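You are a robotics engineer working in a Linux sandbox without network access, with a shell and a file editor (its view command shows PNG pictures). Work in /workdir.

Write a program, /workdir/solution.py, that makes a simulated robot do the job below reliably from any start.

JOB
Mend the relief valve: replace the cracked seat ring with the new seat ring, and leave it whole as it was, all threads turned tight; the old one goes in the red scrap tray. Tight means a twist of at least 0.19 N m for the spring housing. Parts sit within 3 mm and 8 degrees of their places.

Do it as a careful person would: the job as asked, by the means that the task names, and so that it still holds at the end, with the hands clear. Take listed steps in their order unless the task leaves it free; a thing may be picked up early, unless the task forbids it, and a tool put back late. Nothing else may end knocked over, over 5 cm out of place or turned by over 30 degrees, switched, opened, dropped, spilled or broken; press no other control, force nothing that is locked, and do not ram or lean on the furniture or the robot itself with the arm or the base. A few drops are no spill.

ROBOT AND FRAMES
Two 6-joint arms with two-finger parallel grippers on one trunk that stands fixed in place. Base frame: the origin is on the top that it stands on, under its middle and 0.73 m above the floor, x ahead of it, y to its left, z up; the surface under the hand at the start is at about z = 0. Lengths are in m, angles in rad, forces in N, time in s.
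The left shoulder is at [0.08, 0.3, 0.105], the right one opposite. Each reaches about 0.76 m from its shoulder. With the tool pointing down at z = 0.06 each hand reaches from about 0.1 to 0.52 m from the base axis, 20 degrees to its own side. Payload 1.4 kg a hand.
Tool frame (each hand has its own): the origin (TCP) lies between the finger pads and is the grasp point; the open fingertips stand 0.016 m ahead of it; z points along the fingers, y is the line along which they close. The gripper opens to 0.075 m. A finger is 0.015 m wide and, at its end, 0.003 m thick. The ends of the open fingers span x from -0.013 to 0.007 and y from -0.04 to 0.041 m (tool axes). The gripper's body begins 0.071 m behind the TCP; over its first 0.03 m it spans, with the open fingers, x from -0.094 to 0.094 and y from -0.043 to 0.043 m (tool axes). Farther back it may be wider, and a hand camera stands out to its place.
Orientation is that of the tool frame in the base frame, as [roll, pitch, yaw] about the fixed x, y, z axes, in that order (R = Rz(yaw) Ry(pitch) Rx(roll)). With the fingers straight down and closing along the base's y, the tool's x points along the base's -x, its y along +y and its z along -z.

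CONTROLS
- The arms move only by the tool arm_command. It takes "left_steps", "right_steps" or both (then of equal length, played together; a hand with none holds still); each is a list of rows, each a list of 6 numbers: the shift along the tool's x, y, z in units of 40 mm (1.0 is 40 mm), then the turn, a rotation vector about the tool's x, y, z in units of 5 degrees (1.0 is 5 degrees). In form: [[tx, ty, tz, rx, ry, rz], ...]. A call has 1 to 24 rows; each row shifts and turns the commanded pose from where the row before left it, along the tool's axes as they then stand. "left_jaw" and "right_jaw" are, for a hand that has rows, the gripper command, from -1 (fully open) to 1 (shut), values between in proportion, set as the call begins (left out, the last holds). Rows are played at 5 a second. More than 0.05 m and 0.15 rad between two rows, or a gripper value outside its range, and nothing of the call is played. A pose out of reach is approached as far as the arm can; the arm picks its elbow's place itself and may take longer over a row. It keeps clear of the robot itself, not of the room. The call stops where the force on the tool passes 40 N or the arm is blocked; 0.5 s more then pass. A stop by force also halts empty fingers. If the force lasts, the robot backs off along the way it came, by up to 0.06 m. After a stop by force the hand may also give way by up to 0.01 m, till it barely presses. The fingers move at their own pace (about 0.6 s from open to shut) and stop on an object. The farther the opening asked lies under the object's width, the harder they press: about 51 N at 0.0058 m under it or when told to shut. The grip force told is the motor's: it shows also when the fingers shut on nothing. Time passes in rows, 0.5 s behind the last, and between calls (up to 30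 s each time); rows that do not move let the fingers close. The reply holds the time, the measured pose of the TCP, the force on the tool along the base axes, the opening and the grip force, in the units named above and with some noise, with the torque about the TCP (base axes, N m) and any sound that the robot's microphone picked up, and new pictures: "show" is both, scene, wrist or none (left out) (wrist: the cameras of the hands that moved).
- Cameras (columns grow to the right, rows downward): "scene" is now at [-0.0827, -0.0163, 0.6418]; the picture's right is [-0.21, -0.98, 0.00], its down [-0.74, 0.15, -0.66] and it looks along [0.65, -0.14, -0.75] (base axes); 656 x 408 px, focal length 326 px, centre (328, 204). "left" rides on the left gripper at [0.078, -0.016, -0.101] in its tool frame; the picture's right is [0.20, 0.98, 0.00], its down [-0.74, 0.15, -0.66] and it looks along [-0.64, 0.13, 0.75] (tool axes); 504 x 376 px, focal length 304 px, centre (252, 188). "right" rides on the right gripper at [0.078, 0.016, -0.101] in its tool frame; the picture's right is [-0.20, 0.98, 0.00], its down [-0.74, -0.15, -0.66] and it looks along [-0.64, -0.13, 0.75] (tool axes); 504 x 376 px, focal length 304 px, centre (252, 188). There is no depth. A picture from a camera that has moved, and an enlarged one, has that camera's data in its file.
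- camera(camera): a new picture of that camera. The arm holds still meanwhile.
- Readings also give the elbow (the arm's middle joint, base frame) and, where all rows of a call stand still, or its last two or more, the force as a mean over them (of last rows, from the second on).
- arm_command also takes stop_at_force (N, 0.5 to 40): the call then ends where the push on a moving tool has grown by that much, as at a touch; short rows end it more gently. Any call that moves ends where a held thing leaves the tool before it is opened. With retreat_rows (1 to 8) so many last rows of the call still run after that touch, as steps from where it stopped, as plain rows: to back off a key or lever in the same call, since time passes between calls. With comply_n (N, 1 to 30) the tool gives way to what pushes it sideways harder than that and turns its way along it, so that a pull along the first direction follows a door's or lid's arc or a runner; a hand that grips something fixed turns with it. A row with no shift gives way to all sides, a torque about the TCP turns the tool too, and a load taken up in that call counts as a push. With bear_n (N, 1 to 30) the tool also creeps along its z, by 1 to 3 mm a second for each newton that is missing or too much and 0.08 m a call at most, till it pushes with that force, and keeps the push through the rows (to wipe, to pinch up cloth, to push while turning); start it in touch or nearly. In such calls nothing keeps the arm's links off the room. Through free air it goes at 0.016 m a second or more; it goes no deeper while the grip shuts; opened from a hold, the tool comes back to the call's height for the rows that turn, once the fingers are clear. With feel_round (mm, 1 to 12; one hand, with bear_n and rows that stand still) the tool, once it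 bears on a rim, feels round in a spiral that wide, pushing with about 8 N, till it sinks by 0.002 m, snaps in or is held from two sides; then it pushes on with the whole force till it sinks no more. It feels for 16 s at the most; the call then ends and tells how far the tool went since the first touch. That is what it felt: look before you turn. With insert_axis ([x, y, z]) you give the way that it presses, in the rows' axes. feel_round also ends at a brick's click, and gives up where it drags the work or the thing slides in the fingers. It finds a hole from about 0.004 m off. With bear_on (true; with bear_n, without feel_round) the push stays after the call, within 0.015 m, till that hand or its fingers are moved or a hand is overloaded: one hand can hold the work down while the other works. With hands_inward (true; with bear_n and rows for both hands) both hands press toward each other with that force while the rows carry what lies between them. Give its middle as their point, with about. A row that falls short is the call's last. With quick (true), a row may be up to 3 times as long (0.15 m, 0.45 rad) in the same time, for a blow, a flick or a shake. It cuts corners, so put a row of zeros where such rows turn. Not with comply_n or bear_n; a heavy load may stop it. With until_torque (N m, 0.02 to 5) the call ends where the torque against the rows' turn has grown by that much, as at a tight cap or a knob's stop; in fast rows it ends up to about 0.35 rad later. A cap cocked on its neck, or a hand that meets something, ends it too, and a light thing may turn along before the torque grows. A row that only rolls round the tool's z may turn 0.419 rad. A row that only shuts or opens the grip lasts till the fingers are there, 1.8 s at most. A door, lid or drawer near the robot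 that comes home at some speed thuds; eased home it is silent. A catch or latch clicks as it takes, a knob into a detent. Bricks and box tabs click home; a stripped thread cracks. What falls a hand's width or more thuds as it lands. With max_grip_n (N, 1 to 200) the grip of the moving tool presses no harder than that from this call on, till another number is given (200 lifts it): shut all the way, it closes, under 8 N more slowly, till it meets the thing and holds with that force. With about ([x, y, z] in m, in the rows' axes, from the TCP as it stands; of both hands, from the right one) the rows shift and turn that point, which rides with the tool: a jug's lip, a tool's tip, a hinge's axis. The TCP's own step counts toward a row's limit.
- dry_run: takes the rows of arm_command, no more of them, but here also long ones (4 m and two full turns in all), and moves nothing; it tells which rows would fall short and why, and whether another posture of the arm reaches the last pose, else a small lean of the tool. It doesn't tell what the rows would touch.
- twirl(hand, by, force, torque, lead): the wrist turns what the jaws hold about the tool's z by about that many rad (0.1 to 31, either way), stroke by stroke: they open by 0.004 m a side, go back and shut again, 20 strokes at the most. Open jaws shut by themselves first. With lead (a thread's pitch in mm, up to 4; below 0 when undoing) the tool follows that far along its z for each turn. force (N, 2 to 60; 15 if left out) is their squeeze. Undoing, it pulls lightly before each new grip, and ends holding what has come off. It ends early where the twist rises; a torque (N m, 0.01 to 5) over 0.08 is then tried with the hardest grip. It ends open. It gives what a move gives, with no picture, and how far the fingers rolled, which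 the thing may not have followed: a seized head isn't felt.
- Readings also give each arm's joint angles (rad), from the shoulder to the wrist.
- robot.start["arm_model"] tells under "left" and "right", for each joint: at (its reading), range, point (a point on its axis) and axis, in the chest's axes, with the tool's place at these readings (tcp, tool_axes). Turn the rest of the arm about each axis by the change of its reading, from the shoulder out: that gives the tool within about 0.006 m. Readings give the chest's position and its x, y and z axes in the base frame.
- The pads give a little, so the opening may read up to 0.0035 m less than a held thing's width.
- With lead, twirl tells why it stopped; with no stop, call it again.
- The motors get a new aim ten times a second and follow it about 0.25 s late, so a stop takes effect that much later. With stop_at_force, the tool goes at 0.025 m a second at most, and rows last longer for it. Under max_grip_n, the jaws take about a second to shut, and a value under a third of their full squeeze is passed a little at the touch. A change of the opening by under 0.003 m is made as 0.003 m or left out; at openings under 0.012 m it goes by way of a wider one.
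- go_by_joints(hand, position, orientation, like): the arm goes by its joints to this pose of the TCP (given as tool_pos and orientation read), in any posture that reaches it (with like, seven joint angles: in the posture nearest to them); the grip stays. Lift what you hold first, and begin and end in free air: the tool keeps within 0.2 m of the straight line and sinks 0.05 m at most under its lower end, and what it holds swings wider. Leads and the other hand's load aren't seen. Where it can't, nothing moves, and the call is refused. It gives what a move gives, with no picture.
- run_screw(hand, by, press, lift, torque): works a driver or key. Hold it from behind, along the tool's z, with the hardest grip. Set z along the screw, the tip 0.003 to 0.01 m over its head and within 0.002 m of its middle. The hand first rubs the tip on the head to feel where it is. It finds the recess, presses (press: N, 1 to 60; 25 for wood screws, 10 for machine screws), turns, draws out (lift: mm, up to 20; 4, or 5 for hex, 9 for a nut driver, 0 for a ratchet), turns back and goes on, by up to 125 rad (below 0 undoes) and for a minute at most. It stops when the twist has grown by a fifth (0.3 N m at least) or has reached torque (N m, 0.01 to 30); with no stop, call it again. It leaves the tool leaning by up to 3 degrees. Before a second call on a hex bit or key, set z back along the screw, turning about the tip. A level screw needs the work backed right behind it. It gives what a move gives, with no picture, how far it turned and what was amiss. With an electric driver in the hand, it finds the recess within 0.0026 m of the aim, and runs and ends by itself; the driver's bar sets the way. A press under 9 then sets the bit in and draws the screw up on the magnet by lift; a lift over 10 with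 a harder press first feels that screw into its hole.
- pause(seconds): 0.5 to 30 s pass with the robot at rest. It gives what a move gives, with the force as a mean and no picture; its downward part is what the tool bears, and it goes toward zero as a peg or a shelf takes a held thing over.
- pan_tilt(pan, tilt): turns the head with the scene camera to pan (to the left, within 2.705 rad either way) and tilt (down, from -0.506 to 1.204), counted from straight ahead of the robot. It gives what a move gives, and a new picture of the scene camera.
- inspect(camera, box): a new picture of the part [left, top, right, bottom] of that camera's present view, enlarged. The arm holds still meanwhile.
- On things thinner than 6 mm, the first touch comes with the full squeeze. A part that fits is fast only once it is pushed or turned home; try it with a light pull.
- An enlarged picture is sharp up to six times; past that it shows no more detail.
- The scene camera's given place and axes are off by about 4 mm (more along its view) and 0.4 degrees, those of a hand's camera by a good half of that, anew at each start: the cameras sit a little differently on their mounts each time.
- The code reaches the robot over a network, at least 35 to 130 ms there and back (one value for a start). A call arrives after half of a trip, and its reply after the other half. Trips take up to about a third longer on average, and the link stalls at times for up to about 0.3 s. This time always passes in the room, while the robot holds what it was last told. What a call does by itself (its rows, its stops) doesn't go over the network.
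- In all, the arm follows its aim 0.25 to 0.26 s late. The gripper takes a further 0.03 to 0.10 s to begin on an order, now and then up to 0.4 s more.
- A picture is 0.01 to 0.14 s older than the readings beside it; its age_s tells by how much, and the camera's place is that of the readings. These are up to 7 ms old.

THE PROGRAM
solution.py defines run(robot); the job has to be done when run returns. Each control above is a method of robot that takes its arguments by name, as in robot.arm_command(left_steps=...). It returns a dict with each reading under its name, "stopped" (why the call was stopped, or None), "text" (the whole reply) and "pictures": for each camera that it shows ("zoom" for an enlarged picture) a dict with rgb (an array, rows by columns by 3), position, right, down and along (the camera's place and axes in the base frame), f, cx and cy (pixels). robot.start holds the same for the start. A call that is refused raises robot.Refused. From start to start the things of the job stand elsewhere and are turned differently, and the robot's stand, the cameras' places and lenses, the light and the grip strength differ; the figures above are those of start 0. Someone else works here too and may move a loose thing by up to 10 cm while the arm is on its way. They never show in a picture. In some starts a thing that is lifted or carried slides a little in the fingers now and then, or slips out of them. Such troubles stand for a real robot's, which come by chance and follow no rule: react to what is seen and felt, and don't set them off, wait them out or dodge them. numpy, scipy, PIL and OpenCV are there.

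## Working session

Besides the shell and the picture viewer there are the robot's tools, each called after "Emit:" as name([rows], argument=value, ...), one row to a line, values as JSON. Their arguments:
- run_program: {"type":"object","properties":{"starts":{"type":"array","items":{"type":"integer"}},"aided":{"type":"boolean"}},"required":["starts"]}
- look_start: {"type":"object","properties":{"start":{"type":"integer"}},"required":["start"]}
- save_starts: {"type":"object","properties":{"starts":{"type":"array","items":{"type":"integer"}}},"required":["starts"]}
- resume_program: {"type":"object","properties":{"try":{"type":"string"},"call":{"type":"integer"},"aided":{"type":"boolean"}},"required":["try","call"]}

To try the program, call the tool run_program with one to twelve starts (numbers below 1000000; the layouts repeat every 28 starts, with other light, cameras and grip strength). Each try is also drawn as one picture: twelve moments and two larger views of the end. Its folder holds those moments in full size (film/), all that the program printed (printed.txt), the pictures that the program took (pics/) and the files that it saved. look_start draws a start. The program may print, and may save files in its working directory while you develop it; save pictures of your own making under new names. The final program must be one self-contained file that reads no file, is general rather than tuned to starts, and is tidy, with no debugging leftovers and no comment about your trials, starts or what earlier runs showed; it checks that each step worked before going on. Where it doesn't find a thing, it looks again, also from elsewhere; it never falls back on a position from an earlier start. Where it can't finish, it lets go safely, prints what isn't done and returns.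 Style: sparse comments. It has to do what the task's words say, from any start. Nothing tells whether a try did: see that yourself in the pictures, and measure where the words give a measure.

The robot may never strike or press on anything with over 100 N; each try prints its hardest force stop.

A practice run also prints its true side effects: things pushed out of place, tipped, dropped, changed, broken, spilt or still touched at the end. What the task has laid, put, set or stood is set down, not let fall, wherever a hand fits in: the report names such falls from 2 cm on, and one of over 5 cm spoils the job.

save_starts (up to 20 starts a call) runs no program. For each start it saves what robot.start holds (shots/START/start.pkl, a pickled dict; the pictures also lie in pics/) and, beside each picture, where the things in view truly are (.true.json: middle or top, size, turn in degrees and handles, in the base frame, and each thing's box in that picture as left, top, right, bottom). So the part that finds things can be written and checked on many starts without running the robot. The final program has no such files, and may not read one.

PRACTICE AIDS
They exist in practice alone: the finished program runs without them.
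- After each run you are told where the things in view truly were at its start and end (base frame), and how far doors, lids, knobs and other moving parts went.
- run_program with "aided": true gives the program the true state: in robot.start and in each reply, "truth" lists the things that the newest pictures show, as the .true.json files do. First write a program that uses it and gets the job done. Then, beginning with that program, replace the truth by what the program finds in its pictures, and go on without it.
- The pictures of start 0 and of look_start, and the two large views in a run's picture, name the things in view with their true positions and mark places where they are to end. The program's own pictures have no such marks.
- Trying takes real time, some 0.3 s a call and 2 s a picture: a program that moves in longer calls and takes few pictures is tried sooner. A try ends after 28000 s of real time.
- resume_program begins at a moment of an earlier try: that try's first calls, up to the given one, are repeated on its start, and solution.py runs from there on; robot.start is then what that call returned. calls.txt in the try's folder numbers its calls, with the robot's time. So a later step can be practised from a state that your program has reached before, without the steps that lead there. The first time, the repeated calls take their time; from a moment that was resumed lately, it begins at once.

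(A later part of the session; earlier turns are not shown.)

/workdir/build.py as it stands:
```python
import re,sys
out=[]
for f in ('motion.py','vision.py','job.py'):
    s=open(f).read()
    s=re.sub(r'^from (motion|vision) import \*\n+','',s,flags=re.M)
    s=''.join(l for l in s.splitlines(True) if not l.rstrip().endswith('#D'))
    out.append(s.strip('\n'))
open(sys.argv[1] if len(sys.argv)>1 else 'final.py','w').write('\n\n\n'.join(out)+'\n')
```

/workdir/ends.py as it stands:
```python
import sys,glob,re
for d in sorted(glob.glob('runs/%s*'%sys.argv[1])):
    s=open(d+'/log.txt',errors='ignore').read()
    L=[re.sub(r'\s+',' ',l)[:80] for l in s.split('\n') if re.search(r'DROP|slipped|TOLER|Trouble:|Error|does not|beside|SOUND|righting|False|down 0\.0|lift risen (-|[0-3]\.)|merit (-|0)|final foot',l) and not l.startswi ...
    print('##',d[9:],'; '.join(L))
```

Emit:
run_program(starts=[29,33,34,36,38,39,40,41,56,58])

```text
start 29: the program ran to its end; ended at 277 s after 164 calls; force stops 0; side effects: none; picture: runs/047_start29/film.png
truly, at the start (base frame, m): new seat ring middle [0.235, 0.106, 0.006], turned 126.0 degrees; spring housing middle [0.33, 0.18, 0.097], turned -90.0 degrees; scrap top [0.329, -0.14, 0.004], turned -97.0 degrees; ear defenders middle [0.42, -0.31, 0.041], turned -78.0 degrees; small parts board middle [0.34, 0.4, 0.015], turned -90.0 degrees; red scrap tray middle [0.329, -0.14, 0.018], turned -97.0 degrees; relief valve leaflet middle [0.56, 0.105, 0.133], turned -101.0 degrees; hex key set middle [0.54, 0.6, 0.014], turned -80.0 degrees; spring clamp middle [0.369, 0.7, 0.012], turned -20.0 degrees
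truly, at the end (base frame, m): new seat ring middle [0.235, 0.106, 0.006], turned 126.0 degrees; valve poppet middle [0.351, 0.27, 0.012], turned 54.0 degrees; spring plate middle [0.347, 0.258, 0.014], turned 31.0 degrees; valve spring middle [0.353, 0.277, 0.012], turned -5.0 degrees; spring button middle [0.42, 0.298, 0.011], turned 99.0 degrees; spring housing middle [0.366, 0.048, 0.047], turned -28.0 degrees; cracked seat ring middle [0.297, 0.285, 0.006], turned -102.0 degrees; scrap top [0.329, -0.14, 0.004], turned -97.0 degrees; ear defenders middle [0.42, -0.31, 0.041], turned -78.0 degrees; small parts board middle [0.34, 0.4, 0.015], turned -90.0 degrees; red scrap tray middle [0.329, -0.14, 0.018], turned -97.0 degrees; spring clamp middle [0.369, 0.7, 0.012], turned -20.0 degrees; hex key set middle [0.54, 0.6, 0.014], turned -80.0 degrees; relief valve leaflet middle [0.56, 0.105, 0.133], turned -101.0 degrees
motion.Trouble: the poppet and spring cannot be found

start 33: the program ran to its end; ended at 266 s after 145 calls; force stops 0; side effects: rf poppet is still touched; picture: runs/047_start33/film.png
truly, at the start (base frame, m): new seat ring middle [0.251, -0.111, 0.006], turned 75.0 degrees; spring housing middle [0.33, -0.02, 0.097], turned -90.0 degrees; scrap top [0.317, -0.221, 0.004], turned -87.0 degrees; small parts board middle [0.34, 0.2, 0.015], turned -90.0 degrees; red scrap tray middle [0.317, -0.221, 0.018], turned -87.0 degrees; hex key set middle [0.54, 0.4, 0.014], turned -80.0 degrees; spring clamp middle [0.369, 0.5, 0.012], turned -20.0 degrees; ear defenders middle [0.42, -0.51, 0.041], turned -78.0 degrees; relief valve leaflet middle [0.549, 0.003, 0.133], turned -89.0 degrees; air silencer middle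 [0.35, 0.705, 0.044], turned -90.0 degrees; wheel valve middle [0.261, 0.713, 0.045], turned -98.0 degrees
truly, at the end (base frame, m): new seat ring middle [0.251, -0.111, 0.006], turned 75.0 degrees; valve poppet middle [0.362, 0.322, 0.159], turned -35.0 degrees; spring plate middle [0.363, 0.321, 0.144], turned -35.0 degrees; valve spring middle [0.362, 0.321, 0.163], turned -35.0 degrees; spring button middle [0.361, 0.322, 0.187], turned -35.0 degrees; spring housing middle [0.188, 0.001, 0.047], turned 17.0 degrees; cracked seat ring middle [0.33, -0.02, 0.068], turned -90.0 degrees; scrap top [0.317, -0.221, 0.004], turned -87.0 degrees; small parts board middle [0.34, 0.2, 0.015], turned -90.0 degrees; red scrap tray middle [0.317, -0.221, 0.018], turned -87.0 degrees; ear defenders middle [0.42, -0.51, 0.041], turned -78.0 degrees; spring clamp middle [0.369, 0.5, 0.012], turned -20.0 degrees; hex key set middle [0.54, 0.4, 0.014], turned -80.0 degrees; relief valve leaflet middle [0.549, 0.003, 0.133], turned -89.0 degrees

start 34: the program ran to its end; ended at 271 s after 160 calls; force stops 0; side effects: none; picture: runs/047_start34/film.png
truly, at the start (base frame, m): new seat ring middle [0.227, 0.238, 0.006], turned -133.0 degrees; spring housing middle [0.33, 0.18, 0.097], turned -90.0 degrees; scrap top [0.343, -0.117, 0.004], turned -64.0 degrees; ear defenders middle [0.42, -0.31, 0.041], turned -78.0 degrees; small parts board middle [0.34, 0.4, 0.015], turned -90.0 degrees; red scrap tray middle [0.343, -0.117, 0.018], turned -64.0 degrees; relief valve leaflet middle [0.592, 0.071, 0.133], turned -99.0 degrees; hex key set middle [0.54, 0.6, 0.014], turned -80.0 degrees; spring clamp middle [0.369, 0.7, 0.012], turned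 -20.0 degrees
truly, at the end (base frame, m): new seat ring middle [0.227, 0.238, 0.006], turned -133.0 degrees; valve poppet middle [0.395, 0.227, 0.018], turned -54.0 degrees; spring plate middle [0.389, 0.224, 0.02], turned -60.0 degrees; valve spring middle [0.41, 0.233, 0.013], turned -63.0 degrees; spring button middle [0.475, 0.386, 0.009], turned -90.0 degrees; spring housing middle [0.351, 0.041, 0.047], turned -20.0 degrees; cracked seat ring middle [0.35, 0.207, 0.025], turned -53.0 degrees; scrap top [0.343, -0.117, 0.004], turned -64.0 degrees; ear defenders middle [0.42, -0.31, 0.041], turned -78.0 degrees; small parts board middle [0.34, 0.4, 0.015], turned -90.0 degrees; red scrap tray middle [0.343, -0.117, 0.018], turned -64.0 degrees; spring clamp middle [0.369, 0.7, 0.012], turned -20.0 degrees; hex key set middle [0.54, 0.6, 0.014], turned -80.0 degrees; relief valve leaflet middle [0.592, 0.071, 0.133], turned -99.0 degrees
motion.Trouble: the poppet and spring cannot be found

start 36: the program ran to its end; ended at 266 s after 155 calls; force stops 0; side effects: rf poppet is still touched; picture: runs/047_start36/film.png
truly, at the start (base frame, m): new seat ring middle [0.424, 0.066, 0.006], turned 86.0 degrees; spring housing middle [0.33, -0.02, 0.097], turned -90.0 degrees; scrap top [0.373, -0.186, 0.004], turned 0.0 degrees; small parts board middle [0.34, 0.2, 0.015], turned -90.0 degrees; red scrap tray middle [0.373, -0.186, 0.018], turned 0.0 degrees; hex key set middle [0.54, 0.4, 0.014], turned -80.0 degrees; spring clamp middle [0.369, 0.5, 0.012], turned -20.0 degrees; ear defenders middle [0.42, -0.51, 0.041], turned -78.0 degrees; relief valve leaflet middle [0.573, 0.107, 0.133], turned -90.0 degrees; air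 silencer middle [0.35, 0.705, 0.044], turned -90.0 degrees; wheel valve middle [0.261, 0.713, 0.045], turned -98.0 degrees
truly, at the end (base frame, m): new seat ring middle [0.424, 0.066, 0.006], turned 86.0 degrees; valve poppet middle [0.369, 0.322, 0.163], turned -28.0 degrees; spring plate middle [0.369, 0.322, 0.148], turned -26.0 degrees; valve spring middle [0.369, 0.322, 0.167], turned -26.0 degrees; spring button middle [0.369, 0.322, 0.19], turned -19.0 degrees; spring housing middle [0.188, -0.016, 0.047], turned 18.0 degrees; cracked seat ring middle [0.33, -0.02, 0.068], turned -89.0 degrees; scrap top [0.373, -0.186, 0.004], turned 0.0 degrees; small parts board middle [0.34, 0.2, 0.015], turned -90.0 degrees; ear defenders middle [0.42, -0.51, 0.041], turned -78.0 degrees; red scrap tray middle [0.373, -0.186, 0.018], turned 0.0 degrees; spring clamp middle [0.369, 0.5, 0.012], turned -20.0 degrees; hex key set middle [0.54, 0.4, 0.014], turned -80.0 degrees; relief valve leaflet middle [0.573, 0.107, 0.133], turned -90.0 degrees

start 38: the program ran to its end; ended at 527 s after 438 calls; force stops 0; side effects: none; picture: runs/047_start38/film.png
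truly, at the start (base frame, m): new seat ring middle [0.408, 0.024, 0.006], turned -24.0 degrees; spring housing middle [0.33, -0.02, 0.097], turned -90.0 degrees; scrap top [0.168, -0.104, 0.004], turned -52.0 degrees; small parts board middle [0.34, 0.2, 0.015], turned -90.0 degrees; hex key set middle [0.54, 0.4, 0.014], turned -80.0 degrees; spring clamp middle [0.369, 0.5, 0.012], turned -20.0 degrees; ear defenders middle [0.42, -0.51, 0.041], turned -78.0 degrees; relief valve leaflet middle [0.59, 0.076, 0.133], turned -93.0 degrees; red scrap tray middle [0.168, -0.104, 0.018], turned -52.0 degrees
truly, at the end (base frame, m): new seat ring middle [0.155, 0.096, 0.006], turned 0.0 degrees; valve poppet middle [0.175, 0.039, 0.032], turned -95.0 degrees; spring plate middle [0.175, 0.038, 0.017], turned -95.0 degrees; valve spring middle [0.175, 0.038, 0.036], turned -95.0 degrees; spring button middle [0.175, 0.038, 0.059], turned -95.0 degrees; spring housing middle [0.357, -0.159, 0.047], turned -25.0 degrees; cracked seat ring middle [0.172, -0.102, 0.01], turned -56.0 degrees; scrap top [0.168, -0.104, 0.004], turned -52.0 degrees; small parts board middle [0.34, 0.2, 0.015], turned -90.0 degrees; ear defenders middle [0.42, -0.51, 0.041], turned -78.0 degrees; spring clamp middle [0.369, 0.5, 0.012], turned -20.0 degrees; hex key set middle [0.54, 0.4, 0.014], turned -80.0 degrees; relief valve leaflet middle [0.59, 0.076, 0.133], turned -93.0 degrees; red scrap tray middle [0.168, -0.104, 0.018], turned -52.0 degrees
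motion.Trouble: the new seat ring does not go into its place

start 39: the program ran to its end; ended at 392 s after 260 calls; force stops 0; side effects: rf poppet is still touched; picture: runs/047_start39/film.png
truly, at the start (base frame, m): new seat ring middle [0.412, -0.104, 0.006], turned -84.0 degrees; spring housing middle [0.33, -0.02, 0.097], turned -90.0 degrees; scrap top [0.161, 0.004, 0.004], turned -60.0 degrees; small parts board middle [0.34, 0.2, 0.015], turned -90.0 degrees; hex key set middle [0.54, 0.4, 0.014], turned -80.0 degrees; spring clamp middle [0.369, 0.5, 0.012], turned -20.0 degrees; ear defenders middle [0.42, -0.51, 0.041], turned -78.0 degrees; relief valve leaflet middle [0.593, -0.146, 0.133], turned -93.0 degrees; red scrap tray middle [0.161, 0.004, 0.018], turned -60.0 degrees; air silencer middle [0.35, 0.705, 0.044], turned -90.0 degrees; wheel valve middle [0.261, 0.713, 0.045], turned -98.0 degrees
truly, at the end (base frame, m): new seat ring middle [0.33, -0.02, 0.068], turned 165.0 degrees; valve poppet middle [0.356, 0.329, 0.158], turned -34.0 degrees; spring housing middle [0.304, -0.169, 0.047], turned -17.0 degrees; cracked seat ring middle [0.162, 0.006, 0.01], turned 56.0 degrees; scrap top [0.161, 0.004, 0.004], turned -60.0 degrees; small parts board middle [0.34, 0.2, 0.015], turned -90.0 degrees; ear defenders middle [0.42, -0.51, 0.041], turned -78.0 degrees; spring clamp middle [0.369, 0.5, 0.012], turned -20.0 degrees; hex key set middle [0.54, 0.4, 0.014], turned -80.0 degrees; relief valve leaflet middle [0.593, -0.146, 0.133], turned -93.0 degrees; red scrap tray middle [0.161, 0.004, 0.018], turned -60.0 degrees

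start 40: the program ran to its end; ended at 418 s after 307 calls; force stops 0; side effects: rf seat old on the floor; rf poppet is still touched; rf seat old was dropped, not set down; picture: runs/047_start40/film.png
truly, at the start (base frame, m): new seat ring middle [0.401, -0.05, 0.006], turned 37.0 degrees; spring housing middle [0.33, -0.02, 0.097], turned -90.0 degrees; scrap top [0.342, -0.226, 0.004], turned -115.0 degrees; red scrap tray middle [0.342, -0.226, 0.018], turned -115.0 degrees; small parts board middle [0.34, 0.2, 0.015], turned -90.0 degrees; hex key set middle [0.54, 0.4, 0.014], turned -80.0 degrees; spring clamp middle [0.369, 0.5, 0.012], turned -20.0 degrees; ear defenders middle [0.42, -0.51, 0.041], turned -78.0 degrees; relief valve leaflet middle [0.614, -0.119, 0.133], turned -88.0 degrees
truly, at the end (base frame, m): new seat ring middle [0.33, -0.02, 0.068], turned -15.0 degrees; valve poppet middle [0.361, 0.324, 0.155], turned -34.0 degrees; spring housing middle [0.189, -0.038, 0.047], turned 18.0 degrees; scrap top [0.342, -0.226, 0.004], turned -115.0 degrees; red scrap tray middle [0.342, -0.226, 0.018], turned -115.0 degrees; small parts board middle [0.34, 0.2, 0.015], turned -90.0 degrees; ear defenders middle [0.42, -0.51, 0.041], turned -78.0 degrees; spring clamp middle [0.369, 0.5, 0.012], turned -20.0 degrees; hex key set middle [0.54, 0.4, 0.014], turned -80.0 degrees; relief valve leaflet middle [0.615, -0.119, 0.133], turned -89.0 degrees
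scrap_old_ring the cracked seat ring cannot be found

start 41: the program ran to its end; ended at 252 s after 137 calls; force stops 0; side effects: rf poppet is still touched; picture: runs/047_start41/film.png
truly, at the start (base frame, m): new seat ring middle [0.236, 0.069, 0.006], turned 152.0 degrees; spring housing middle [0.33, -0.02, 0.097], turned -90.0 degrees; scrap top [0.272, -0.191, 0.004], turned -73.0 degrees; small parts board middle [0.34, 0.2, 0.015], turned -90.0 degrees; red scrap tray middle [0.272, -0.191, 0.018], turned -73.0 degrees; hex key set middle [0.54, 0.4, 0.014], turned -80.0 degrees; spring clamp middle [0.369, 0.5, 0.012], turned -20.0 degrees; ear defenders middle [0.42, -0.51, 0.041], turned -78.0 degrees; relief valve leaflet middle [0.566, -0.022, 0.133], turned -102.0 degrees; air silencer middle [0.35, 0.705, 0.044], turned -90.0 degrees; wheel valve middle [0.261, 0.713, 0.045], turned -98.0 degrees
truly, at the end (base frame, m): new seat ring middle [0.236, 0.069, 0.006], turned 152.0 degrees; valve poppet middle [0.368, 0.32, 0.16], turned -36.0 degrees; spring plate middle [0.363, 0.319, 0.145], turned -37.0 degrees; valve spring middle [0.37, 0.32, 0.163], turned -37.0 degrees; spring button middle [0.377, 0.32, 0.185], turned -37.0 degrees; spring housing middle [0.179, -0.04, 0.047], turned 20.0 degrees; cracked seat ring middle [0.33, -0.02, 0.068], turned -90.0 degrees; scrap top [0.272, -0.191, 0.004], turned -73.0 degrees; small parts board middle [0.34, 0.2, 0.015], turned -90.0 degrees; ear defenders middle [0.42, -0.51, 0.041], turned -78.0 degrees; spring clamp middle [0.369, 0.5, 0.012], turned -20.0 degrees; red scrap tray middle [0.272, -0.191, 0.018], turned -73.0 degrees; hex key set middle [0.54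, 0.4, 0.014], turned -80.0 degrees; relief valve leaflet middle [0.566, -0.022, 0.133], turned -102.0 degrees

start 56: the program ran to its end; ended at 255 s after 148 calls; force stops 0; side effects: none; picture: runs/047_start56/film.png
truly, at the start (base frame, m): spring housing middle [0.33, -0.02, 0.097], turned -90.0 degrees; scrap top [0.259, -0.209, 0.004], turned -99.0 degrees; small parts board middle [0.34, 0.2, 0.015], turned -90.0 degrees; red scrap tray middle [0.259, -0.209, 0.018], turned -99.0 degrees; hex key set middle [0.54, 0.4, 0.014], turned -80.0 degrees; spring clamp middle [0.369, 0.5, 0.012], turned -20.0 degrees; ear defenders middle [0.42, -0.51, 0.041], turned -78.0 degrees; relief valve leaflet middle [0.572, -0.092, 0.133], turned -87.0 degrees; air silencer middle [0.35, 0.705, 0.044], turned -90.0 degrees; wheel valve middle [0.261, 0.713, 0.045], turned -98.0 degrees
truly, at the end (base frame, m): new seat ring middle [0.396, -0.013, 0.006], turned -110.0 degrees; valve poppet middle [0.407, -0.07, 0.011], turned -122.0 degrees; spring plate middle [0.394, -0.063, 0.013], turned -121.0 degrees; valve spring middle [0.417, -0.076, 0.011], turned -116.0 degrees; spring button middle [0.467, -0.166, 0.009], turned -53.0 degrees; spring housing middle [0.191, 0.01, 0.047], turned 22.0 degrees; cracked seat ring middle [0.355, -0.047, 0.025], turned -146.0 degrees; scrap top [0.259, -0.209, 0.004], turned -99.0 degrees; small parts board middle [0.34, 0.2, 0.015], turned -90.0 degrees; ear defenders middle [0.42, -0.51, 0.041], turned -78.0 degrees; red scrap tray middle [0.259, -0.209, 0.018], turned -99.0 degrees; spring clamp middle [0.369, 0.5, 0.012], turned -20.0 degrees; hex key set middle [0.54, 0.4, 0.014],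 turned -80.0 degrees; relief valve leaflet middle [0.572, -0.092, 0.133], turned -87.0 degrees
motion.Trouble: the poppet and spring cannot be found

start 58: the program ran to its end; ended at 263 s after 147 calls; force stops 0; side effects: none; picture: runs/047_start58/film.png
truly, at the start (base frame, m): new seat ring middle [0.237, -0.038, 0.006], turned -57.0 degrees; spring housing middle [0.33, -0.02, 0.097], turned -90.0 degrees; scrap top [0.356, -0.222, 0.004], turned -104.0 degrees; red scrap tray middle [0.356, -0.222, 0.018], turned -104.0 degrees; small parts board middle [0.34, 0.2, 0.015], turned -90.0 degrees; hex key set middle [0.54, 0.4, 0.014], turned -80.0 degrees; spring clamp middle [0.369, 0.5, 0.012], turned -20.0 degrees; ear defenders middle [0.42, -0.51, 0.041], turned -78.0 degrees; relief valve leaflet middle [0.592, -0.131, 0.133], turned -91.0 degrees
truly, at the end (base frame, m): new seat ring middle [0.237, -0.038, 0.006], turned -57.0 degrees; valve poppet middle [0.36, 0.033, 0.022], turned 6.0 degrees; spring plate middle [0.353, 0.021, 0.025], turned 19.0 degrees; valve spring middle [0.374, 0.056, 0.017], turned 5.0 degrees; spring button middle [0.404, 0.083, 0.009], turned 72.0 degrees; spring housing middle [0.153, 0.05, 0.047], turned 22.0 degrees; cracked seat ring middle [0.33, -0.02, 0.068], turned -88.0 degrees; scrap top [0.356, -0.222, 0.004], turned -104.0 degrees; small parts board middle [0.34, 0.2, 0.015], turned -90.0 degrees; red scrap tray middle [0.356, -0.222, 0.018], turned -104.0 degrees; ear defenders middle [0.42, -0.51, 0.041], turned -78.0 degrees; spring clamp middle [0.369, 0.5, 0.012], turned -20.0 degrees; hex key set middle [0.54, 0.4, 0.014], turned -80.0 degrees; relief valve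 leaflet middle [0.592, -0.131, 0.133], turned -91.0 degrees
motion.Trouble: the poppet and spring cannot be found
```

```bash
cd /workdir && python ends.py 047
```

```text
## start29 [124 226] DROP ['remove_poppet', 'poppet and spring'] at [324.88 172.45 131.3 ]; [125 227] SOUND heard: thud; [127 232] the poppet and spring slipped out of the fingers; [135 246] seated [-2.64 3.72 1.49 2.36 22.5 -0.63] False; motion.Trouble: the poppet and spring cannot be found
## start33 [112 229] DROP ['remove_poppet', 'poppet and spring'] at [330.61 -21.33 110.08]; [116 233] the poppet and spring slipped out of the fingers
## start34 [121 221] DROP ['remove_poppet', 'poppet and spring'] at [331.52 177.16 130.64]; [122 222] SOUND heard: thud; [124 227] the poppet and spring slipped out of the fingers; [132 241] seated [ -1.84 0.19 -1.66 -14.48 -30.47 -0.13] False; motion.Trouble: the poppet and spring cannot be found
## start36 [99 206] DROP ['remove_poppet', 'poppet and spring'] at [323.07 -11.24 111.68]; [103 210] the poppet and spring slipped out of the fingers
## start38 [129 239] DROP ['scrap_old_ring', 'cracked seat ring'] at [279.03 -35.93 123.44]; [130 241] SOUND heard: thud; [132 246] the cracked seat ring slipped out of the fingers; [198 314] DROP ['fit_new_ring', 'new seat ring'] at [353.85 -3.7 125.24]; [199 315] SOUND heard: thud; [201 320] the new seat ring slipped out of the fingers; [215 329] choose [0.45 0.05 0. ] swing -0.40 lean 0.45 merit -0.2; [292 395] down 0.0025 [1.21 2.93 4.23]; [346 436] down 0.003 [0.92 2.41 3.46]; [392 470] down 0.0035 [0.79 0.93 2.63]; [410 485] down 0.004 [0.55 1.35 3.88]; motion.Trouble: the new seat ring does not go into its place; [410 485] choose [0.16 0.05 0. ] swing 1.00 lean 0.68 merit 0.2; [424 508] choose [ 0.03 -0.12 0. ] swing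 -0.60 lean 0.60 merit -0.7; [424 508] choose [0.12 0. 0. ] swing -0.40 lean 0.60 merit 0.7; [424 508] choose [ 0.22 -0.02 0. ] swing -0.40 lean 0.60 merit -0.9
## start39 [129 244] DROP ['scrap_old_ring', 'cracked seat ring'] at [288.38 -1.81 119.92]; [130 246] SOUND heard: thud; [132 250] the cracked seat ring slipped out of the fingers; [146 261] choose [ 0.27 -0.01 0. ] swing -0.80 lean 0.30 merit 0.7; [204 329] DROP ['fit_new_ring', 'new seat ring'] at [369.89 -52.02 126.25]; [205 330] SOUND heard: thud; [207 335] the new seat ring slipped out of the fingers; [217 344] choose [ 0.37 -0.05 0.01] swing 1.40 lean 0.45 merit 0.5
## start40 [132 251] DROP ['scrap_old_ring', 'cracked seat ring'] at [344.03 -70.23 122.27]; [135 256] SOUND heard: thud, thud; [135 256] the cracked seat ring slipped out of the fingers; [206 313] TOLERATED the cracked seat ring cannot be found; [214 324] choose [ 0.4 -0.05 0. ] swing -0.80 lean 0.15 merit 0.6; [233 345] DROP ['fit_new_ring', 'new seat ring'] at [371. -39.51 115.33]; [234 346] SOUND heard: thud; [236 351] the new seat ring slipped out of the fingers; [250 361] choose [ 0.5 -0.04 0. ] swing 0.00 lean 0.72 merit 0.2; [301 409] down 0.0025 [ 0.14 0.22 -0.17]
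## start41 [77 183] choose [0.08 0.1 0. ] swing 0.40 lean 0.44 merit 0.5; [106 215] DROP ['remove_poppet', 'poppet and spring'] at [329.36 -18.25 130.4 ]; [109 220] the poppet and spring slipped out of the fingers
## start56 [110 213] DROP ['remove_poppet', 'poppet and spring'] at [326.21 -20.2 129.65]; [111 214] SOUND heard: thud; [113 218] the poppet and spring slipped out of the fingers; [121 230] seated [-1.84 -1.71 -1.09 0.73 35.57 0.34] False; motion.Trouble: the poppet and spring cannot be found
## start58 [109 220] DROP ['remove_poppet', 'poppet and spring'] at [332.97 -15.05 132.35]; [113 225] the poppet and spring slipped out of the fingers; [117 232] SOUND heard: thud; [122 238] seated [ -0.32 -0.25 0.4 78.93 -37.96 -0.36] False; motion.Trouble: the poppet and spring cannot be found
```

```bash
cd /workdir && ls && wc -l job.py vision.py motion.py harness.py build.py && ls runs 2>/dev/null | tail -20
```

```text
__pycache__
ba.py
brief.sh
build.py
crop.py
dev.py
ed.py
ends.py
final.py
fitset.py
harness.py
hset.pkl
job.py
kin.py
mkset.py
mont.py
mot.py
motion.py
old
ov.py
pics
plot.py
qstat.py
runs
rz.py
shots
side.py
slips.py
solution.py
solution_harness.py
start0
sumup.sh
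t_b.py
t_h.py
t_l.py
t_ly.py
t_ly2.py
t_plan.py
t_plan2.py
t_rc.py
t_reach.py
t_right.py
tight.py
tmp
vd.py
vision.py
vt.py
  839 job.py
  394 vision.py
  230 motion.py
  120 harness.py
    8 build.py
 1591 total
041_start11
041_start12
041_start13
041_start2
041_start3
042_start2
043_start2
044_start2
045_start2
046_start2
047_start29
047_start33
047_start34
047_start36
047_start38
047_start39
047_start40
047_start41
047_start56
047_start58
```

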